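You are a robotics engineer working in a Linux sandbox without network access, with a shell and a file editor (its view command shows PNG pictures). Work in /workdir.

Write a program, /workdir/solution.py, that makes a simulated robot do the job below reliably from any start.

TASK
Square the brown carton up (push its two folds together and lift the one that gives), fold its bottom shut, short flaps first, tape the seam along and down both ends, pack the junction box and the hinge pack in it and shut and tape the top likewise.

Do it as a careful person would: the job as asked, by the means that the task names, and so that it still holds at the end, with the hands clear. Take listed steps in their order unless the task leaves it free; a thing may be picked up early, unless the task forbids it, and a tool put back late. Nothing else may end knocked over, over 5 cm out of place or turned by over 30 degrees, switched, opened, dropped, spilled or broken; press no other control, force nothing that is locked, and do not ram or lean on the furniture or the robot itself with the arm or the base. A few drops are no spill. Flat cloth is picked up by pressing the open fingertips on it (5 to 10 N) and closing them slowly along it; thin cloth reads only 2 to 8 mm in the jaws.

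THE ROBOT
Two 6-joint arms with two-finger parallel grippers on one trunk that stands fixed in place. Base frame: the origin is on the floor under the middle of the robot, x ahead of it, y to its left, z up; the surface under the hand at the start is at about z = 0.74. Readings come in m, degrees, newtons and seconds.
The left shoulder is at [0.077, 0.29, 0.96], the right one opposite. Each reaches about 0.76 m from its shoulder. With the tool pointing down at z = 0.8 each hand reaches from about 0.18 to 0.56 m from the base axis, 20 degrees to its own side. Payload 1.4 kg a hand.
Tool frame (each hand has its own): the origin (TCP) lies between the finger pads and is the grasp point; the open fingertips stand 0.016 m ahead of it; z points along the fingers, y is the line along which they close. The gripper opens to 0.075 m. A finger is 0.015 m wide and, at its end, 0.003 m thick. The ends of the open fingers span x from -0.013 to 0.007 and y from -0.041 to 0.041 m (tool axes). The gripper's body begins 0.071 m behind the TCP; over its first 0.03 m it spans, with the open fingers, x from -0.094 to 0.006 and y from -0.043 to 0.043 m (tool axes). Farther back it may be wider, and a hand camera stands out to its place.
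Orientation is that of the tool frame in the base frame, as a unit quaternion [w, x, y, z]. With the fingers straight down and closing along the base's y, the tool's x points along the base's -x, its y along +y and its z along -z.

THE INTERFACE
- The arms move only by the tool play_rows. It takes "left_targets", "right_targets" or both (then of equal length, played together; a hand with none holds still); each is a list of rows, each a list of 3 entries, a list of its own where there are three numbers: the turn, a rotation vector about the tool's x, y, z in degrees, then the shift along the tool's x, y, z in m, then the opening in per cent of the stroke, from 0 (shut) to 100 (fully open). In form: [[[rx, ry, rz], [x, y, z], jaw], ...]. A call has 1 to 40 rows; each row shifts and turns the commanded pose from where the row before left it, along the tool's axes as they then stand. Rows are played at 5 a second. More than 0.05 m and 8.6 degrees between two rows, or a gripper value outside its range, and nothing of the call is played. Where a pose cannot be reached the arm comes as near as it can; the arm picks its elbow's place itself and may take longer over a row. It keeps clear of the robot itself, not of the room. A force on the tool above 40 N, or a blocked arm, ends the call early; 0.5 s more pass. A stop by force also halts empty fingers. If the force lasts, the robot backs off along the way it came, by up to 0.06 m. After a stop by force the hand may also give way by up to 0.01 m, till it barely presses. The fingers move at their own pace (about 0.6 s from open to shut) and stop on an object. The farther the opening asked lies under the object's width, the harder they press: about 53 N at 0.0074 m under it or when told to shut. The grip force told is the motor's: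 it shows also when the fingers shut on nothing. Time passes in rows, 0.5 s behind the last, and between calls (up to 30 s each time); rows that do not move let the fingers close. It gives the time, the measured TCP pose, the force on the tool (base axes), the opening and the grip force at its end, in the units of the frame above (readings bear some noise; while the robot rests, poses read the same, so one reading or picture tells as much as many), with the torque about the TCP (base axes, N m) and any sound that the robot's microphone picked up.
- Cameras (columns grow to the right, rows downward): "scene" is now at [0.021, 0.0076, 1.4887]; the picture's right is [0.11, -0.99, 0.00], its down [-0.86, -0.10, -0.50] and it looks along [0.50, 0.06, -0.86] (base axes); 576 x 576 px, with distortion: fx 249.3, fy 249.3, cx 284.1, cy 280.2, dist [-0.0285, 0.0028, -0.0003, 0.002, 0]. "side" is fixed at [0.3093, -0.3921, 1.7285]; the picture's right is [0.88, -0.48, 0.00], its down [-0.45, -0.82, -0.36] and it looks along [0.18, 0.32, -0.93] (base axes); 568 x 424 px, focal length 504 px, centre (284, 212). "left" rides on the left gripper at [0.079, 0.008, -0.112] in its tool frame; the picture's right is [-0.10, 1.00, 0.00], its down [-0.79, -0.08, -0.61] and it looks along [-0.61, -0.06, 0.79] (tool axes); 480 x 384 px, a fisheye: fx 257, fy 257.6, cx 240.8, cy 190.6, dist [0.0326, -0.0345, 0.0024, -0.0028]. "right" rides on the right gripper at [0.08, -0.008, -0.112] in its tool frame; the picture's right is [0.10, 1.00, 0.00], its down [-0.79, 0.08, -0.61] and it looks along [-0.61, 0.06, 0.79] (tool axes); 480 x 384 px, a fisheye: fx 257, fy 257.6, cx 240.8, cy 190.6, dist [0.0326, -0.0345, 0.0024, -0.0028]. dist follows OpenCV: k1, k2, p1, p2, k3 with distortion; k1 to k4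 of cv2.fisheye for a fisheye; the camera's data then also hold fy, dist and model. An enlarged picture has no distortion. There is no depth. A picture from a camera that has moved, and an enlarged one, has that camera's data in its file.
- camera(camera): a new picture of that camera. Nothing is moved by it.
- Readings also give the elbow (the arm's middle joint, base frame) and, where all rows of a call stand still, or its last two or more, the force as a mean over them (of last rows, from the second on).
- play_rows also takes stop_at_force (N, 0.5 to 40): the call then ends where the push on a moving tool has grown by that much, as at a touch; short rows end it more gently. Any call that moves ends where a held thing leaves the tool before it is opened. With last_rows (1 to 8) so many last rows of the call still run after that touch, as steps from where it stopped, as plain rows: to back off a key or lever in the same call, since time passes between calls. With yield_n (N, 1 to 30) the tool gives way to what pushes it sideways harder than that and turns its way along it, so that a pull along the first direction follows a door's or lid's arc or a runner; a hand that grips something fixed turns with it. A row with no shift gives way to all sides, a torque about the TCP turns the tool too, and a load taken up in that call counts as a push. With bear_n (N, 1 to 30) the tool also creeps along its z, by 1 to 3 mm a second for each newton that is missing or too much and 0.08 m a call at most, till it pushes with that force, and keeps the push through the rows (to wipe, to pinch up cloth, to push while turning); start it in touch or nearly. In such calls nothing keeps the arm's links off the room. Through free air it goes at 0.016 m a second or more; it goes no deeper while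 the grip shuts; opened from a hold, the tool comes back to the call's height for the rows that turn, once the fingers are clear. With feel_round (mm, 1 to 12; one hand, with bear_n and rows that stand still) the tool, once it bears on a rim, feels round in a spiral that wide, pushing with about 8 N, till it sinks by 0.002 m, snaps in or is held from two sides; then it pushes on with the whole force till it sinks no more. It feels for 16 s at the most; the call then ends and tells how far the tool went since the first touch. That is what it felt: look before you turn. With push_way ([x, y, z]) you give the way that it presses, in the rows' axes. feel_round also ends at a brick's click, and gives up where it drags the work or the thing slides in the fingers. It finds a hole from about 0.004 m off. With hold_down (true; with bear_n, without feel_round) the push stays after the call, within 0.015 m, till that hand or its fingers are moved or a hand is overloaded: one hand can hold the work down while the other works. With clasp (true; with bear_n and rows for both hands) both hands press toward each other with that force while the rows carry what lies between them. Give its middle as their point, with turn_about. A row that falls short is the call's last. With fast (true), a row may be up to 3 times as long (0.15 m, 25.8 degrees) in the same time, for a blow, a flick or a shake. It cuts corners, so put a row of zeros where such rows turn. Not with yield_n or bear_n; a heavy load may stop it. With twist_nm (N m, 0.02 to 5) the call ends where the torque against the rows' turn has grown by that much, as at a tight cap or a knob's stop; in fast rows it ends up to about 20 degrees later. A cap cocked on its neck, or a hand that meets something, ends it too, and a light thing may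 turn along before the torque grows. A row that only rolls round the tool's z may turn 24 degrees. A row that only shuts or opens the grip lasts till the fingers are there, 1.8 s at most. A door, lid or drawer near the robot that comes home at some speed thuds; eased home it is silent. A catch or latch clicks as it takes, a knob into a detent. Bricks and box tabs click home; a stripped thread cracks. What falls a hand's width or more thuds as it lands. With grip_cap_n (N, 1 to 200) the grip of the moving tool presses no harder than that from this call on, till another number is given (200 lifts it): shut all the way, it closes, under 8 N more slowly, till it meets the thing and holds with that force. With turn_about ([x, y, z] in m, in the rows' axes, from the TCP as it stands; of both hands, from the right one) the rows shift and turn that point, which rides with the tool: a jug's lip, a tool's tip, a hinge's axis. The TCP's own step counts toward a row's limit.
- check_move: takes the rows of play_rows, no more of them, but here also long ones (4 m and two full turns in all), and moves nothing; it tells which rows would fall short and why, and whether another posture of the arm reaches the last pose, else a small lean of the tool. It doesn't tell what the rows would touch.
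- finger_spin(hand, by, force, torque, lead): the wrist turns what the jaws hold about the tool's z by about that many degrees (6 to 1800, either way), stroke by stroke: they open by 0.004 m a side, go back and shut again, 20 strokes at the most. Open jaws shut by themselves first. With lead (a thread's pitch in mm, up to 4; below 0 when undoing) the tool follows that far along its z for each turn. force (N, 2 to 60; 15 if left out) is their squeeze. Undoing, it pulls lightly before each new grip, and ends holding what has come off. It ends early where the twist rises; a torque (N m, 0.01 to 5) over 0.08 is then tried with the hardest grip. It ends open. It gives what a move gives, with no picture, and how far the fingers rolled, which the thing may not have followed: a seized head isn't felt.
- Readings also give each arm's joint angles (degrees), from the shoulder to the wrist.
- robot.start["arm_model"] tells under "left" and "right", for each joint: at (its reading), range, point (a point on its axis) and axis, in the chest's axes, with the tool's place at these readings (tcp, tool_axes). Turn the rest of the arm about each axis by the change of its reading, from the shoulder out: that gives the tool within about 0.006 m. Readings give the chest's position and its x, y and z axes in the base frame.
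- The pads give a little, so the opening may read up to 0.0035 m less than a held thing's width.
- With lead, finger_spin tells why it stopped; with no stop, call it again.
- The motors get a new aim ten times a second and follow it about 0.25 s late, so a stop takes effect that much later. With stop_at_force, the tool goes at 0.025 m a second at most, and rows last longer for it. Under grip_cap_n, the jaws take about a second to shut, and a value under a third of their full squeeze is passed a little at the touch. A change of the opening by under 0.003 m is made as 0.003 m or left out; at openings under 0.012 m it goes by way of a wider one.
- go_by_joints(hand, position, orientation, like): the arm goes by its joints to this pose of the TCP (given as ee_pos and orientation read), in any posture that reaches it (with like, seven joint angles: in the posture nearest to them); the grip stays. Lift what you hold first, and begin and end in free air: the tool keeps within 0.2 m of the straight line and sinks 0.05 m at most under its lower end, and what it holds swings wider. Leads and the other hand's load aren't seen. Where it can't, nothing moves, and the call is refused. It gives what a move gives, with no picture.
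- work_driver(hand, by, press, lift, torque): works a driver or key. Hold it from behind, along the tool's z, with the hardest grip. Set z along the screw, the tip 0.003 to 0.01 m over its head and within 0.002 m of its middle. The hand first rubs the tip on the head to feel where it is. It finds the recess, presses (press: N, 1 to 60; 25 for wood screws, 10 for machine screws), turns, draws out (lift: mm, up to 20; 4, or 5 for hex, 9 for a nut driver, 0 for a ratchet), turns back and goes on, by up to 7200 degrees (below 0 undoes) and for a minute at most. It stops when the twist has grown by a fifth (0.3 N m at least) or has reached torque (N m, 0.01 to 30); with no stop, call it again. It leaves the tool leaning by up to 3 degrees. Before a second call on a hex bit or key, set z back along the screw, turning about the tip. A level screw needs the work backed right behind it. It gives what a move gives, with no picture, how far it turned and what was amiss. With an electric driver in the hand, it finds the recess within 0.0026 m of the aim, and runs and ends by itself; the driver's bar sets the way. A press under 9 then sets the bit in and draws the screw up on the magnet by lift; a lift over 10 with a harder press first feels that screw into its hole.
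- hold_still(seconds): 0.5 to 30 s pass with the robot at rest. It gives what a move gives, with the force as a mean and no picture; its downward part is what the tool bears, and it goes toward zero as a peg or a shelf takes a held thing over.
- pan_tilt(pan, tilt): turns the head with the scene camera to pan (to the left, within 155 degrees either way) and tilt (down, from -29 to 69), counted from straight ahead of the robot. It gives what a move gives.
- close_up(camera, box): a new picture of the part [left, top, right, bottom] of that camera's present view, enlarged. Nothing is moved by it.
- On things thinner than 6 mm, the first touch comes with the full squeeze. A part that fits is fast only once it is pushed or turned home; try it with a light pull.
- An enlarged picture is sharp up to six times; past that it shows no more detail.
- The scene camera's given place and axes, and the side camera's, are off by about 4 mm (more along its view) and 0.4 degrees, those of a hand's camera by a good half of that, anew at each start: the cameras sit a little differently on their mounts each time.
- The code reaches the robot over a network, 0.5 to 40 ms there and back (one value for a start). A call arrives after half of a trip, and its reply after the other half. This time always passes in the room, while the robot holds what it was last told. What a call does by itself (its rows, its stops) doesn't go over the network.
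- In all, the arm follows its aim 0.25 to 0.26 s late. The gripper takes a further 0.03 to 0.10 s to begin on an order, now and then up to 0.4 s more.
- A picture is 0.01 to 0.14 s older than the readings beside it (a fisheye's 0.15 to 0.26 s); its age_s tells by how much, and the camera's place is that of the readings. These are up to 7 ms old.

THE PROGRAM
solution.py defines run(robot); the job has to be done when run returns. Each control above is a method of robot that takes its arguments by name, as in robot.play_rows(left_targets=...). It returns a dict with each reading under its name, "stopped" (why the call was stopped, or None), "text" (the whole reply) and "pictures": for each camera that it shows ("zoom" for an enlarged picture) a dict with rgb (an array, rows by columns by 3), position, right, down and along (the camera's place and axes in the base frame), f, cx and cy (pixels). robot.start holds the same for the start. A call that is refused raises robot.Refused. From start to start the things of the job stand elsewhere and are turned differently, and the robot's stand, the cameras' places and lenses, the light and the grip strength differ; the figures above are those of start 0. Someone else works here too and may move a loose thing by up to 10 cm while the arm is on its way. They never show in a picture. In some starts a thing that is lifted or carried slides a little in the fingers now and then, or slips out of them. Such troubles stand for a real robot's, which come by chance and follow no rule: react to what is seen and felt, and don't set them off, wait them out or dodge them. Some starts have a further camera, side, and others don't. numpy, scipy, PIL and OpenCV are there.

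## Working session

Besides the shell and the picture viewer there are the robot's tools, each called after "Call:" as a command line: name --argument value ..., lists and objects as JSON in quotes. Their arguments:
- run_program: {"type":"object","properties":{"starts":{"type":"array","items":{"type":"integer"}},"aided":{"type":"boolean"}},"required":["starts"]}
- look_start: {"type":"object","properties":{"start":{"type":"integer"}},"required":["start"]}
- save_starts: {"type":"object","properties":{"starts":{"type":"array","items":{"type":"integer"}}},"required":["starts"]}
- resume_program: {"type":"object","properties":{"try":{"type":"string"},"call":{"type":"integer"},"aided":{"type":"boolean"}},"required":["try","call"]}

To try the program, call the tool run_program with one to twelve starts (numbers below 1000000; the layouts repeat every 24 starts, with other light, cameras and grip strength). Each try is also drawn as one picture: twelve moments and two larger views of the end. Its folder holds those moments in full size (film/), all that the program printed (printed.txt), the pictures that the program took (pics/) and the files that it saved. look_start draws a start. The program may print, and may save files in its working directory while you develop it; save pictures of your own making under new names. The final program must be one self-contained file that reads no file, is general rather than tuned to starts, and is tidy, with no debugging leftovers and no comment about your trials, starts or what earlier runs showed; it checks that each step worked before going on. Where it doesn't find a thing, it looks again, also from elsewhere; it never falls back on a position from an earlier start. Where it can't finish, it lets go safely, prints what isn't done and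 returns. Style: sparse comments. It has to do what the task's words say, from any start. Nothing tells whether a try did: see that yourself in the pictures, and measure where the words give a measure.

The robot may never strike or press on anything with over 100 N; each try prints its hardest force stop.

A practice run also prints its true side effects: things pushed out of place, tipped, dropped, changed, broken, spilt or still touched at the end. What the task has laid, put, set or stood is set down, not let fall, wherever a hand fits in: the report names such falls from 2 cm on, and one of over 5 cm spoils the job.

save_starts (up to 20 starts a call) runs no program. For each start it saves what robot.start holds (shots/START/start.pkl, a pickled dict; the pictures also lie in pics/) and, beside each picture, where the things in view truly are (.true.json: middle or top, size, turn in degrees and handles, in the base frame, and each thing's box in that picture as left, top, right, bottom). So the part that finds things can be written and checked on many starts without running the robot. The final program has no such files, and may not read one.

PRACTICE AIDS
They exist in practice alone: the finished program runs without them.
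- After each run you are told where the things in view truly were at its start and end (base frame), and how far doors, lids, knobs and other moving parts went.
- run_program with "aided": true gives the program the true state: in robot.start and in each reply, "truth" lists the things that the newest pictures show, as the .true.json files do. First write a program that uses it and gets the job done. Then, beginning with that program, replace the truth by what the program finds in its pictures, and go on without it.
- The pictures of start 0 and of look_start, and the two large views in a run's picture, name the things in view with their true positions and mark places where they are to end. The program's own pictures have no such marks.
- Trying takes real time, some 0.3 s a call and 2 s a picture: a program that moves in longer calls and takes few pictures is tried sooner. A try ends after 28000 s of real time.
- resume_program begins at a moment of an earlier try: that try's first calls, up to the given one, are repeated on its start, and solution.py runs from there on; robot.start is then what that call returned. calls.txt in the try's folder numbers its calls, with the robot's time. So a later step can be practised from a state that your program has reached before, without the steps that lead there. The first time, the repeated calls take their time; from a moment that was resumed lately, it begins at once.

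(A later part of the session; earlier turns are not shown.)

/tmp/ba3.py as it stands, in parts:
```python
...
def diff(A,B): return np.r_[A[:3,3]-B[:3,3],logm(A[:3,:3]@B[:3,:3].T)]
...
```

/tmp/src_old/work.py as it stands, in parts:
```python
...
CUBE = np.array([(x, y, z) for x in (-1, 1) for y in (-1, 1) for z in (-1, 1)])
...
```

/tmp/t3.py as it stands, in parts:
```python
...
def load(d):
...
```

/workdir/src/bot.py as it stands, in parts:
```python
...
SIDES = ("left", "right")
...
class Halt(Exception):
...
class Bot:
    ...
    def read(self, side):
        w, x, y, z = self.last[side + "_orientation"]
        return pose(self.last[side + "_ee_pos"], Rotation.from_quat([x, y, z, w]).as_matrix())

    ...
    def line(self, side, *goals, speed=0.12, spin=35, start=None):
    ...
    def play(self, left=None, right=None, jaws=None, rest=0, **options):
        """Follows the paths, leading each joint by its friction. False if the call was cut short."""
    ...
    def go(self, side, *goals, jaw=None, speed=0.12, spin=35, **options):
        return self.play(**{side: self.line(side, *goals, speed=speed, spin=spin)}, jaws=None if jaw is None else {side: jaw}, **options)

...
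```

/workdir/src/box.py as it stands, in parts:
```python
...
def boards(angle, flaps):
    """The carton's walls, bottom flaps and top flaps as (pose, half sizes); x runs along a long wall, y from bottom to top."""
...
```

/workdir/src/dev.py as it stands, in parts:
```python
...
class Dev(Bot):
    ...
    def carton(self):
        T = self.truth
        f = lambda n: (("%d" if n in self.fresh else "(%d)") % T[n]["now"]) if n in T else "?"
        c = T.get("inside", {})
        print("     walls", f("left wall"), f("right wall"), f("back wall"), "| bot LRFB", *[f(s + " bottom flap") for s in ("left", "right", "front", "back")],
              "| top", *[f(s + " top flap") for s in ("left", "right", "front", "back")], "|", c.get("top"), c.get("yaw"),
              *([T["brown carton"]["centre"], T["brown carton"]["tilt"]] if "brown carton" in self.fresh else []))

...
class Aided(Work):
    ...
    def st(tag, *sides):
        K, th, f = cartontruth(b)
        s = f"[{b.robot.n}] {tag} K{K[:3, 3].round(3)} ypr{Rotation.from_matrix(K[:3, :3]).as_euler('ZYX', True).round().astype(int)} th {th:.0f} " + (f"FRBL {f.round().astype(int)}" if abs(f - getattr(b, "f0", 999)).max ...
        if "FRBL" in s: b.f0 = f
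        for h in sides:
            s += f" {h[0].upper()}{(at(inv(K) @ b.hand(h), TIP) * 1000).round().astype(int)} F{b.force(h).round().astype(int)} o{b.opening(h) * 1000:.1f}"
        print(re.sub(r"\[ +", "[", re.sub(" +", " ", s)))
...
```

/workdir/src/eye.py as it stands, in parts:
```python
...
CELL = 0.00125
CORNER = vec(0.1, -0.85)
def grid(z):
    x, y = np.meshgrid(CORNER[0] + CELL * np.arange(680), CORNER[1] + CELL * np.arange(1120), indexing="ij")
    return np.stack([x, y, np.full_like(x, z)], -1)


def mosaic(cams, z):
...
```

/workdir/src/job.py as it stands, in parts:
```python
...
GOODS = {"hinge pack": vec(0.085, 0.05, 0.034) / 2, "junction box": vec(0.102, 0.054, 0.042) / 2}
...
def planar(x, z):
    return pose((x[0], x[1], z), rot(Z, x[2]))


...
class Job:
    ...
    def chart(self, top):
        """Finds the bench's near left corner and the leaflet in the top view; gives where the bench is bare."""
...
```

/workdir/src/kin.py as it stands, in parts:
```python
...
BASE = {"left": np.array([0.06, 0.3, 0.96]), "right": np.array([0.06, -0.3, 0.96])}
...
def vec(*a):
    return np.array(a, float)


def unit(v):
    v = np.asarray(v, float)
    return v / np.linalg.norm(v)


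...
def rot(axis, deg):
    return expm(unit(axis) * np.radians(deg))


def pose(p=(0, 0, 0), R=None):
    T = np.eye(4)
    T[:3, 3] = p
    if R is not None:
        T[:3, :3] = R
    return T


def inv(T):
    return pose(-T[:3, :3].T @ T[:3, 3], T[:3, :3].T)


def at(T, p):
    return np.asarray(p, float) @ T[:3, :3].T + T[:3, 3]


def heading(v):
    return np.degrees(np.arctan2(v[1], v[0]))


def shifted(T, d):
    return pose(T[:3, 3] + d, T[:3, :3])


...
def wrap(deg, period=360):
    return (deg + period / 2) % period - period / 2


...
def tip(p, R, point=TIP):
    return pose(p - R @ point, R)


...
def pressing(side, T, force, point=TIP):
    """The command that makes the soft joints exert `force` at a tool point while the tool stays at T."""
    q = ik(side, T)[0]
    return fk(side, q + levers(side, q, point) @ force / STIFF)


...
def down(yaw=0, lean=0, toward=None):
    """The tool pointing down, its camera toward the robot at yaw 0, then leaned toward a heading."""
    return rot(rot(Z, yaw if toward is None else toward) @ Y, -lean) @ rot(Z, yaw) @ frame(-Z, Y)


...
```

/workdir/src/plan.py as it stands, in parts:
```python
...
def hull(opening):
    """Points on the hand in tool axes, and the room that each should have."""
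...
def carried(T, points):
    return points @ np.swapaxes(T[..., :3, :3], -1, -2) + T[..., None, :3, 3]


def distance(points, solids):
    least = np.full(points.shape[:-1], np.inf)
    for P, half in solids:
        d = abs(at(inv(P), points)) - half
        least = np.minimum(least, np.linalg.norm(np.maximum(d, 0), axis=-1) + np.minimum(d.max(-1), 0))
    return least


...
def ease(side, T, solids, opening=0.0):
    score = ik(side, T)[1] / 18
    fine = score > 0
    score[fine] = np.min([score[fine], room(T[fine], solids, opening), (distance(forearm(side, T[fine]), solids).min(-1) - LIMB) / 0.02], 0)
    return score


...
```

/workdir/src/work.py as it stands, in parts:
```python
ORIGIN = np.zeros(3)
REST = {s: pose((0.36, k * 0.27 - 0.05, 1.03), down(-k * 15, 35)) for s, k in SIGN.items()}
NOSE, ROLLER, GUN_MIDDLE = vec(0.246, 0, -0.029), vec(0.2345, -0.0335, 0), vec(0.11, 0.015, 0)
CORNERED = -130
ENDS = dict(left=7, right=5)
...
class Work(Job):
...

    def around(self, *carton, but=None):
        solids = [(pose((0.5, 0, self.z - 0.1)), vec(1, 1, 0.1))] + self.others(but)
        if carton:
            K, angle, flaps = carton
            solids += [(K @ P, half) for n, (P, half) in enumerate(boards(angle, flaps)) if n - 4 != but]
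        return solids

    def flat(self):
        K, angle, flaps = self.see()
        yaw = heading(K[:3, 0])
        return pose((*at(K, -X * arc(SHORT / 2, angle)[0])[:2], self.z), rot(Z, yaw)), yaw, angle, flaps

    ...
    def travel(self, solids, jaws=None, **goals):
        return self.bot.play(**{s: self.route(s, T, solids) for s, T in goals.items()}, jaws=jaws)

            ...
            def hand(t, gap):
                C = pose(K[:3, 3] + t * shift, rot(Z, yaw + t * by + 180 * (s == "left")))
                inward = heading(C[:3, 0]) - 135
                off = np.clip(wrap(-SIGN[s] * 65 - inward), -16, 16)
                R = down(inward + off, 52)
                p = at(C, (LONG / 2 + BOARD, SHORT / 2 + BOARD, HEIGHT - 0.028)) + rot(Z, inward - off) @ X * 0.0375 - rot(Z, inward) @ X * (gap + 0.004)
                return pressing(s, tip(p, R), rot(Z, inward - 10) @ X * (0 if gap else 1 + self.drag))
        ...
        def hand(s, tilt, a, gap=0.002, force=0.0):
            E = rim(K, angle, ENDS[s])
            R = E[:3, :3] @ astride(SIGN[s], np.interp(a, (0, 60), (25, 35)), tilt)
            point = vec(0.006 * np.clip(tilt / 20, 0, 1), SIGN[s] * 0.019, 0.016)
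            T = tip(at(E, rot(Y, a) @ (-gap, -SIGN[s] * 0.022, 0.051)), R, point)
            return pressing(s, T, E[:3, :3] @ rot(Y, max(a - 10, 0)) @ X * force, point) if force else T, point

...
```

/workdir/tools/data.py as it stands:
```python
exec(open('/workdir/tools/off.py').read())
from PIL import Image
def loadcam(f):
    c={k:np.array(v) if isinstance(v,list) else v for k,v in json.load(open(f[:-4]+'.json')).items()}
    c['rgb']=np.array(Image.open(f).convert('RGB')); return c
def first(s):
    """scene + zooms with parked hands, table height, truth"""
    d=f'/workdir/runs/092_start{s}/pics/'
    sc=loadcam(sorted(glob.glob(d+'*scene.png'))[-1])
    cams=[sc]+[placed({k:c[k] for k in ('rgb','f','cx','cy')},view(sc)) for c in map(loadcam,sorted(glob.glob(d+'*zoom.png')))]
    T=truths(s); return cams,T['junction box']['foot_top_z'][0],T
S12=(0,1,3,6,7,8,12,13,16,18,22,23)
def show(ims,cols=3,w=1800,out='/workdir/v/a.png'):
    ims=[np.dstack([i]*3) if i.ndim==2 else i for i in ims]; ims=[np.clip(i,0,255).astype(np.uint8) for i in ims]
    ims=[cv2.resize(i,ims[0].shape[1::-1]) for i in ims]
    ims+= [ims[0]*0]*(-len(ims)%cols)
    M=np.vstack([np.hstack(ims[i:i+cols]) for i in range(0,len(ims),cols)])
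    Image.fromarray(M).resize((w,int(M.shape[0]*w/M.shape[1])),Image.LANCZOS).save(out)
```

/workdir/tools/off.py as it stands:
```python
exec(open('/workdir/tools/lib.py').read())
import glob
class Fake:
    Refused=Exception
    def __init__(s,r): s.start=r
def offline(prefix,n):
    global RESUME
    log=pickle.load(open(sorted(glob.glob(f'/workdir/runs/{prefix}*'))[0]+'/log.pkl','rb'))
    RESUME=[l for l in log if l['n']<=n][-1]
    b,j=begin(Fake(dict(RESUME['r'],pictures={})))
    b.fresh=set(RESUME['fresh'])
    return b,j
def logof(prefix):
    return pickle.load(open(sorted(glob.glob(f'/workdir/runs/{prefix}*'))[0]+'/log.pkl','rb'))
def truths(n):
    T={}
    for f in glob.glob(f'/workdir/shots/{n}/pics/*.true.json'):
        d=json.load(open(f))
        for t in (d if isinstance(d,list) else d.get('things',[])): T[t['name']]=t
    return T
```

```bash
cd /workdir && python3 - <<'E'
s=open('src/work.py').read()
a=s.index("    def around("); b=s.index("    def flat(")
s=s[:a]+'''    def fixtures(self):
        return [self.leaflet] + [(self.G @ pose(p), vec(*half)) for p, half in GUN_PARTS]

    def around(self, *carton, but=None):
        solids = [(pose((0.5, 0, self.z - 0.1)), vec(1, 1, 0.1)), *self.fixtures()[:1 if but == "gun" else None]]
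        solids += [solid for name, solid in self.things.items() if name != but]
        if carton:
            K, angle, flaps = carton
            solids += [(K @ P, half) for n, (P, half) in enumerate(boards(angle, flaps)) if n - 4 != but]
        return solids

    def choose_spot(self):
        """Where the carton is to stand: in good reach of both hands, with room to turn it and to lay it down to the right."""
        spots = grid(self.z)[200:440:4, 480:880:8].reshape(-1, 3)
        lacks = (0.11 - at(inv(self.bench), spots)[:, 0], 0.19 - distance(spots, [self.leaflet]), 0.115 - distance(spots - Y * 0.14, self.fixtures()[1:]))
        return spots[np.argmin(np.linalg.norm((spots[:, :2] - (0.475, -0.04)) / (0.03, 0.06), axis=1) + (np.maximum(lacks, 0) ** 2).sum(0) / 0.012 ** 2)]

    def flat_way(self, K):
        """Steps that bring the flat carton between the hands, clear of the leaflet and the gun."""
        ring = np.array([(u, v, 0) for u in np.linspace(-0.17, 0.17, 11) for v in np.linspace(-0.12, 0.12, 9) if max(abs(u) - 0.16, abs(v) - 0.11) > 0])
        gun = self.fixtures()[1:]

        def cost(x):
            F = planar(x, self.z)
            lacks = (0.045 - distance(at(F, ring), [self.leaflet]).min(), 0.05 - distance(at(F, ring), gun).min(), -at(inv(self.bench) @ F, (0.055, -0.14, 0))[0])
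            off = np.r_[(at(F, -0.07 * X)[:2] - (0.47, self.spot[1] - 0.02)) / (0.08, 0.1), wrap(x[2] + 86) / 22]
            return np.linalg.norm(off) + (np.maximum(lacks, 0) ** 2 / vec(0.025, 0.04, 0.04) ** 2).sum()

        way, steps = [vec(*K[:2, 3], heading(K[:3, 0]))], (np.indices((3, 3, 3)).reshape(3, -1).T - 1) * (0.01, 0.01, 3)
        while cost(best := min(way[-1] + steps, key=cost)) < cost(way[-1]) - 0.01:
            way.append(best)
        return np.array([planar(x, self.z + 0.011) for x in way])

    def slide(self, way):
        """Drags the flat carton along its way under the fingertips, as far as both hands reach."""
        bot, solids = self.bot, self.around()
        marks = np.array([(u, v, 0) for u in np.linspace(-0.145, 0.145, 7) for v in (-0.09, 0, 0.09)])
        paths, reach = {}, {}
        for s in SIDES:
            out = carried(way, marks) - BASE[s]
            paths[s] = np.array([[tip(BASE[s] + d, down(heading(d), np.interp(np.hypot(*d[:2]), (0.3, 0.5), (10, 30)))) for d in row] for row in out])
            reach[s] = np.cumprod(ease(s, paths[s], solids[1:], 0.022) > 0.4, 0).sum(0)

        def merit(pair):
            n = min(reach[s][i] for s, i in zip(SIDES, pair))
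            hands = [carried(paths[s][:n + 1:3, i], hull(0.022)[0][::2]) for s, i in zip(SIDES, pair)]
            return n * min(np.linalg.norm(np.diff(marks[list(pair)], axis=0)), 0.22) ** 2 * (np.linalg.norm(hands[0][:, None] - hands[1][:, :, None], axis=-1).min() > 0.045)

        pair = max(np.ndindex(len(marks), len(marks)), key=merit)
        chosen = dict(zip(SIDES, pair)) if merit(pair) else dict(right=np.argmax(reach["right"] - np.linalg.norm(marks, axis=1) * 100))
        paths = {s: paths[s][:min(reach[s][i] for s, i in chosen.items()), i] for s, i in chosen.items()}; print("slide", len(way), {s: (marks[i][:2].round(2).tolist(), len(paths[s])) for s, i in chosen.items()})
        if bot is None: return way[len(paths["right"]) - 1]
        self.travel(solids, dict.fromkeys(paths, 30), **{s: shifted(p[0], Z * 0.03) for s, p in paths.items()})
        bot.play(**{s: bot.line(s, pressing(s, p[0], -Z * 6), speed=0.07) + [pressing(s, T, (T - P)[:3, 3] * 170 - Z * 6) for P, T in zip(p, p[1:])] for s, p in paths.items()}, rest=1)
        bot.play(**{s: bot.line(s, bot.hand(s), shifted(bot.hand(s), Z * 0.05)) for s in paths})

    def parking(self, name, half, zones):
        """The best place for a thing in the left hand's reach and out of the zones, and by how much it beats the present one."""
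        others = [solid for n, solid in self.things.items() if n != name]
        spots = grid(self.z + half[2])[120:500:8, 680::8].reshape(-1, 3)
        places = np.array([self.things[name][0]] + [pose(p, rot(Z, heading(p - BASE["left"]))) for p in spots])
        points = carried(places, np.r_[CUBE, [Y, -Y]] * half * (1, 1, 0) - Z * half[2])
        x, y, _ = np.moveaxis(at(inv(self.bench), points), -1, 0)
        far = np.linalg.norm((places[:, :3, 3] - BASE["left"])[:, :2], axis=1)
        lacks = [0.02 - np.minimum(x, -y).min(1), abs(far - 0.47) - 0.12] + [gap - distance(points, solids).min(1) for gap, solids in ((0.025, zones), (0.04, others + [self.leaflet]))]
        cost = np.maximum(lacks, 0).T @ (4, 1, 1, 2) + 0.02 * abs(far - 0.45) + 0.01 * np.linalg.norm(places[:, :3, 3] - places[0, :3, 3], axis=1)
        return places[1 + cost[1:].argmin()], cost[0] - cost[1:].min()

    def zones(self, way):
        return ([(F, vec(0.17, 0.12, 0.1)) for F in way[::-3]] + [(way[-1] @ pose(-X * 0.25), vec(0.1, 0.06, 0.1))]
                + [(pose(self.spot + Y * 0.03, rot(Z, yaw)), vec(0.15, 0.07, 0.1)) for yaw in range(0, 180, 45)])

    def draw(self, P, half, solids):
        """Draws a far thing nearer under the pad of the upper finger."""
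        bot, options = self.bot, []
        for s in SIDES:
            back = unit((BASE[s] - P[:3, 3]) * (1, 1, 0))
            p = P[:3, 3] + Z * half[2] + back * min((half[:2] - 0.014) / (abs(back @ P[:3, :2]) + 1e-9))
            pull = unit(unit((BASE["left"] - p) * (1, 1, 0)) + back) * 0.1
            for flip in (1, -1):
                pad = vec(0, -flip * 0.016, 0.016)
                for lean in (40, 50, 60):
                    ends = np.array([tip(p + d, down(heading(-back) + flip * 90, lean, heading(-back)), pad) for d in (Z * 0.035, ORIGIN, pull)])
                    options.append((ease(s, ends, solids[1:], 0.032).min(), s, pad, ends))
        score, s, pad, (over, on, end) = max(options, key=lambda option: option[0]); print("draw", s, round(score, 2), pad)
        if bot is None: return shifted(P, (end - on)[:3, 3] * 0.9)
        if score < 0:
            raise Halt("a thing to pack lies out of reach")
        self.travel(solids + [(P, half)], {s: 43}, **{**REST, s: over})
        bot.go(s, pressing(s, on, -Z * 3, pad), pressing(s, end, -Z * 3, pad), speed=0.05, rest=1); st("drawn", s)
        bot.go(s, shifted(bot.hand(s), Z * 0.06))

'''+s[b:]
s=s.replace("CORNERED =","GUN_PARTS = (ORIGIN, (0.064, 0.013, 0.016)), ((0.126, 0.027, 0), (0.055, 0.055, 0.029)), ((0.21, -0.022, 0), (0.038, 0.025, 0.029))\nCORNERED =")
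open('src/work.py','w').write(s)
E
cat > /tmp/lay.py <<'E'
exec(open('tools/data.py').read())
L={}
for s in range(24):
    j=Work.__new__(Work); j.things={}; T=truths(s); z=j.z=T['junction box']['foot_top_z'][0]
    if s in S12:
        cams,z,T=first(s); T.update({k:v for k,v in logof(f'092_start{s}')[-1]['truth'].items() if k=='red tape gun'})
    else: cams=[loadcam(f'shots/{s}/pics/000_scene.png')]
    m=mosaic(cams,z); j.chart(m); g=T.get('red tape gun')
    G=pose(g['handles'][0],rot(Z,g['yaw'])) if g else planar({1:(.644,-.467,8),8:(.5,-.333,28),13:(.429,-.53,-8),16:(.436,-.644,2)}[s],z+.029)
    c=T['brown carton inside']; K=pose([*c['top'][:2],z+.0735],rot(Z,c['yaw']))@pose([0.07,0.0397,0])
    L[s]=dict(z=z,bench=j.bench,leaflet=j.leaflet,foot=j.foot,G=G,carton=(K,2,np.zeros(8)),things={n:(pose(T[n]['centre'],rot(Z,T[n]['yaw'])),GOODS[n]) for n in GOODS},top=m[::2,::2].copy())
pickle.dump(L,open('/workdir/tools/layouts.pkl','wb'))
E
python3 /tmp/lay.py
cat > /tmp/p1.py <<'E'
exec(open('tools/data.py').read())
L=pickle.load(open('tools/layouts.pkl','rb')); ims=[]
for s,d in L.items():
    j=Work.__new__(Work); vars(j).update(d); j.bot=None; m=j.top
    def box(P,half,c): cv2.polylines(m,[np.int32((at(P,CUBE[[0,2,6,4]]*half*(1,1,0))[:,:2]-CORNER)/CELL/2)[:,::-1].copy()],True,c,2)
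    j.spot=j.choose_spot(); way=j.flat_way(j.carton[0]); zones=j.zones(way)
    box(way[-1],vec(.17,.117,0),(255,255,0)); box(pose(j.spot,rot(Z,-108)),vec(.103,.073,0),(255,0,255)); box(j.bench@pose((.3,-.6,0)),vec(.3,.6,0),(0,255,0)); box(j.foot,vec(0,j.leaflet[1][1],0),(0,255,0))
    for P,h in j.fixtures()[1:]: box(P,h,(255,0,0))
    for n in list(GOODS)[::-1]:
        P,gain=j.parking(n,GOODS[n],zones)
        if gain>0.01: j.things[n]=P,GOODS[n]
        box(*j.things[n],(0,255,255))
    cv2.putText(m:=m[::-1,::-1].copy(),f"{s} W{j.spot[:2].round(2)} {heading(way[-1][:3,0]):.0f}",(5,330),0,0.7,(255,255,255),2); ims.append(m)
show(ims,5,2000)
E
time python3 /tmp/p1.py
```

```text
real	0m6.590s
user	0m6.224s
sys	0m0.377s
```

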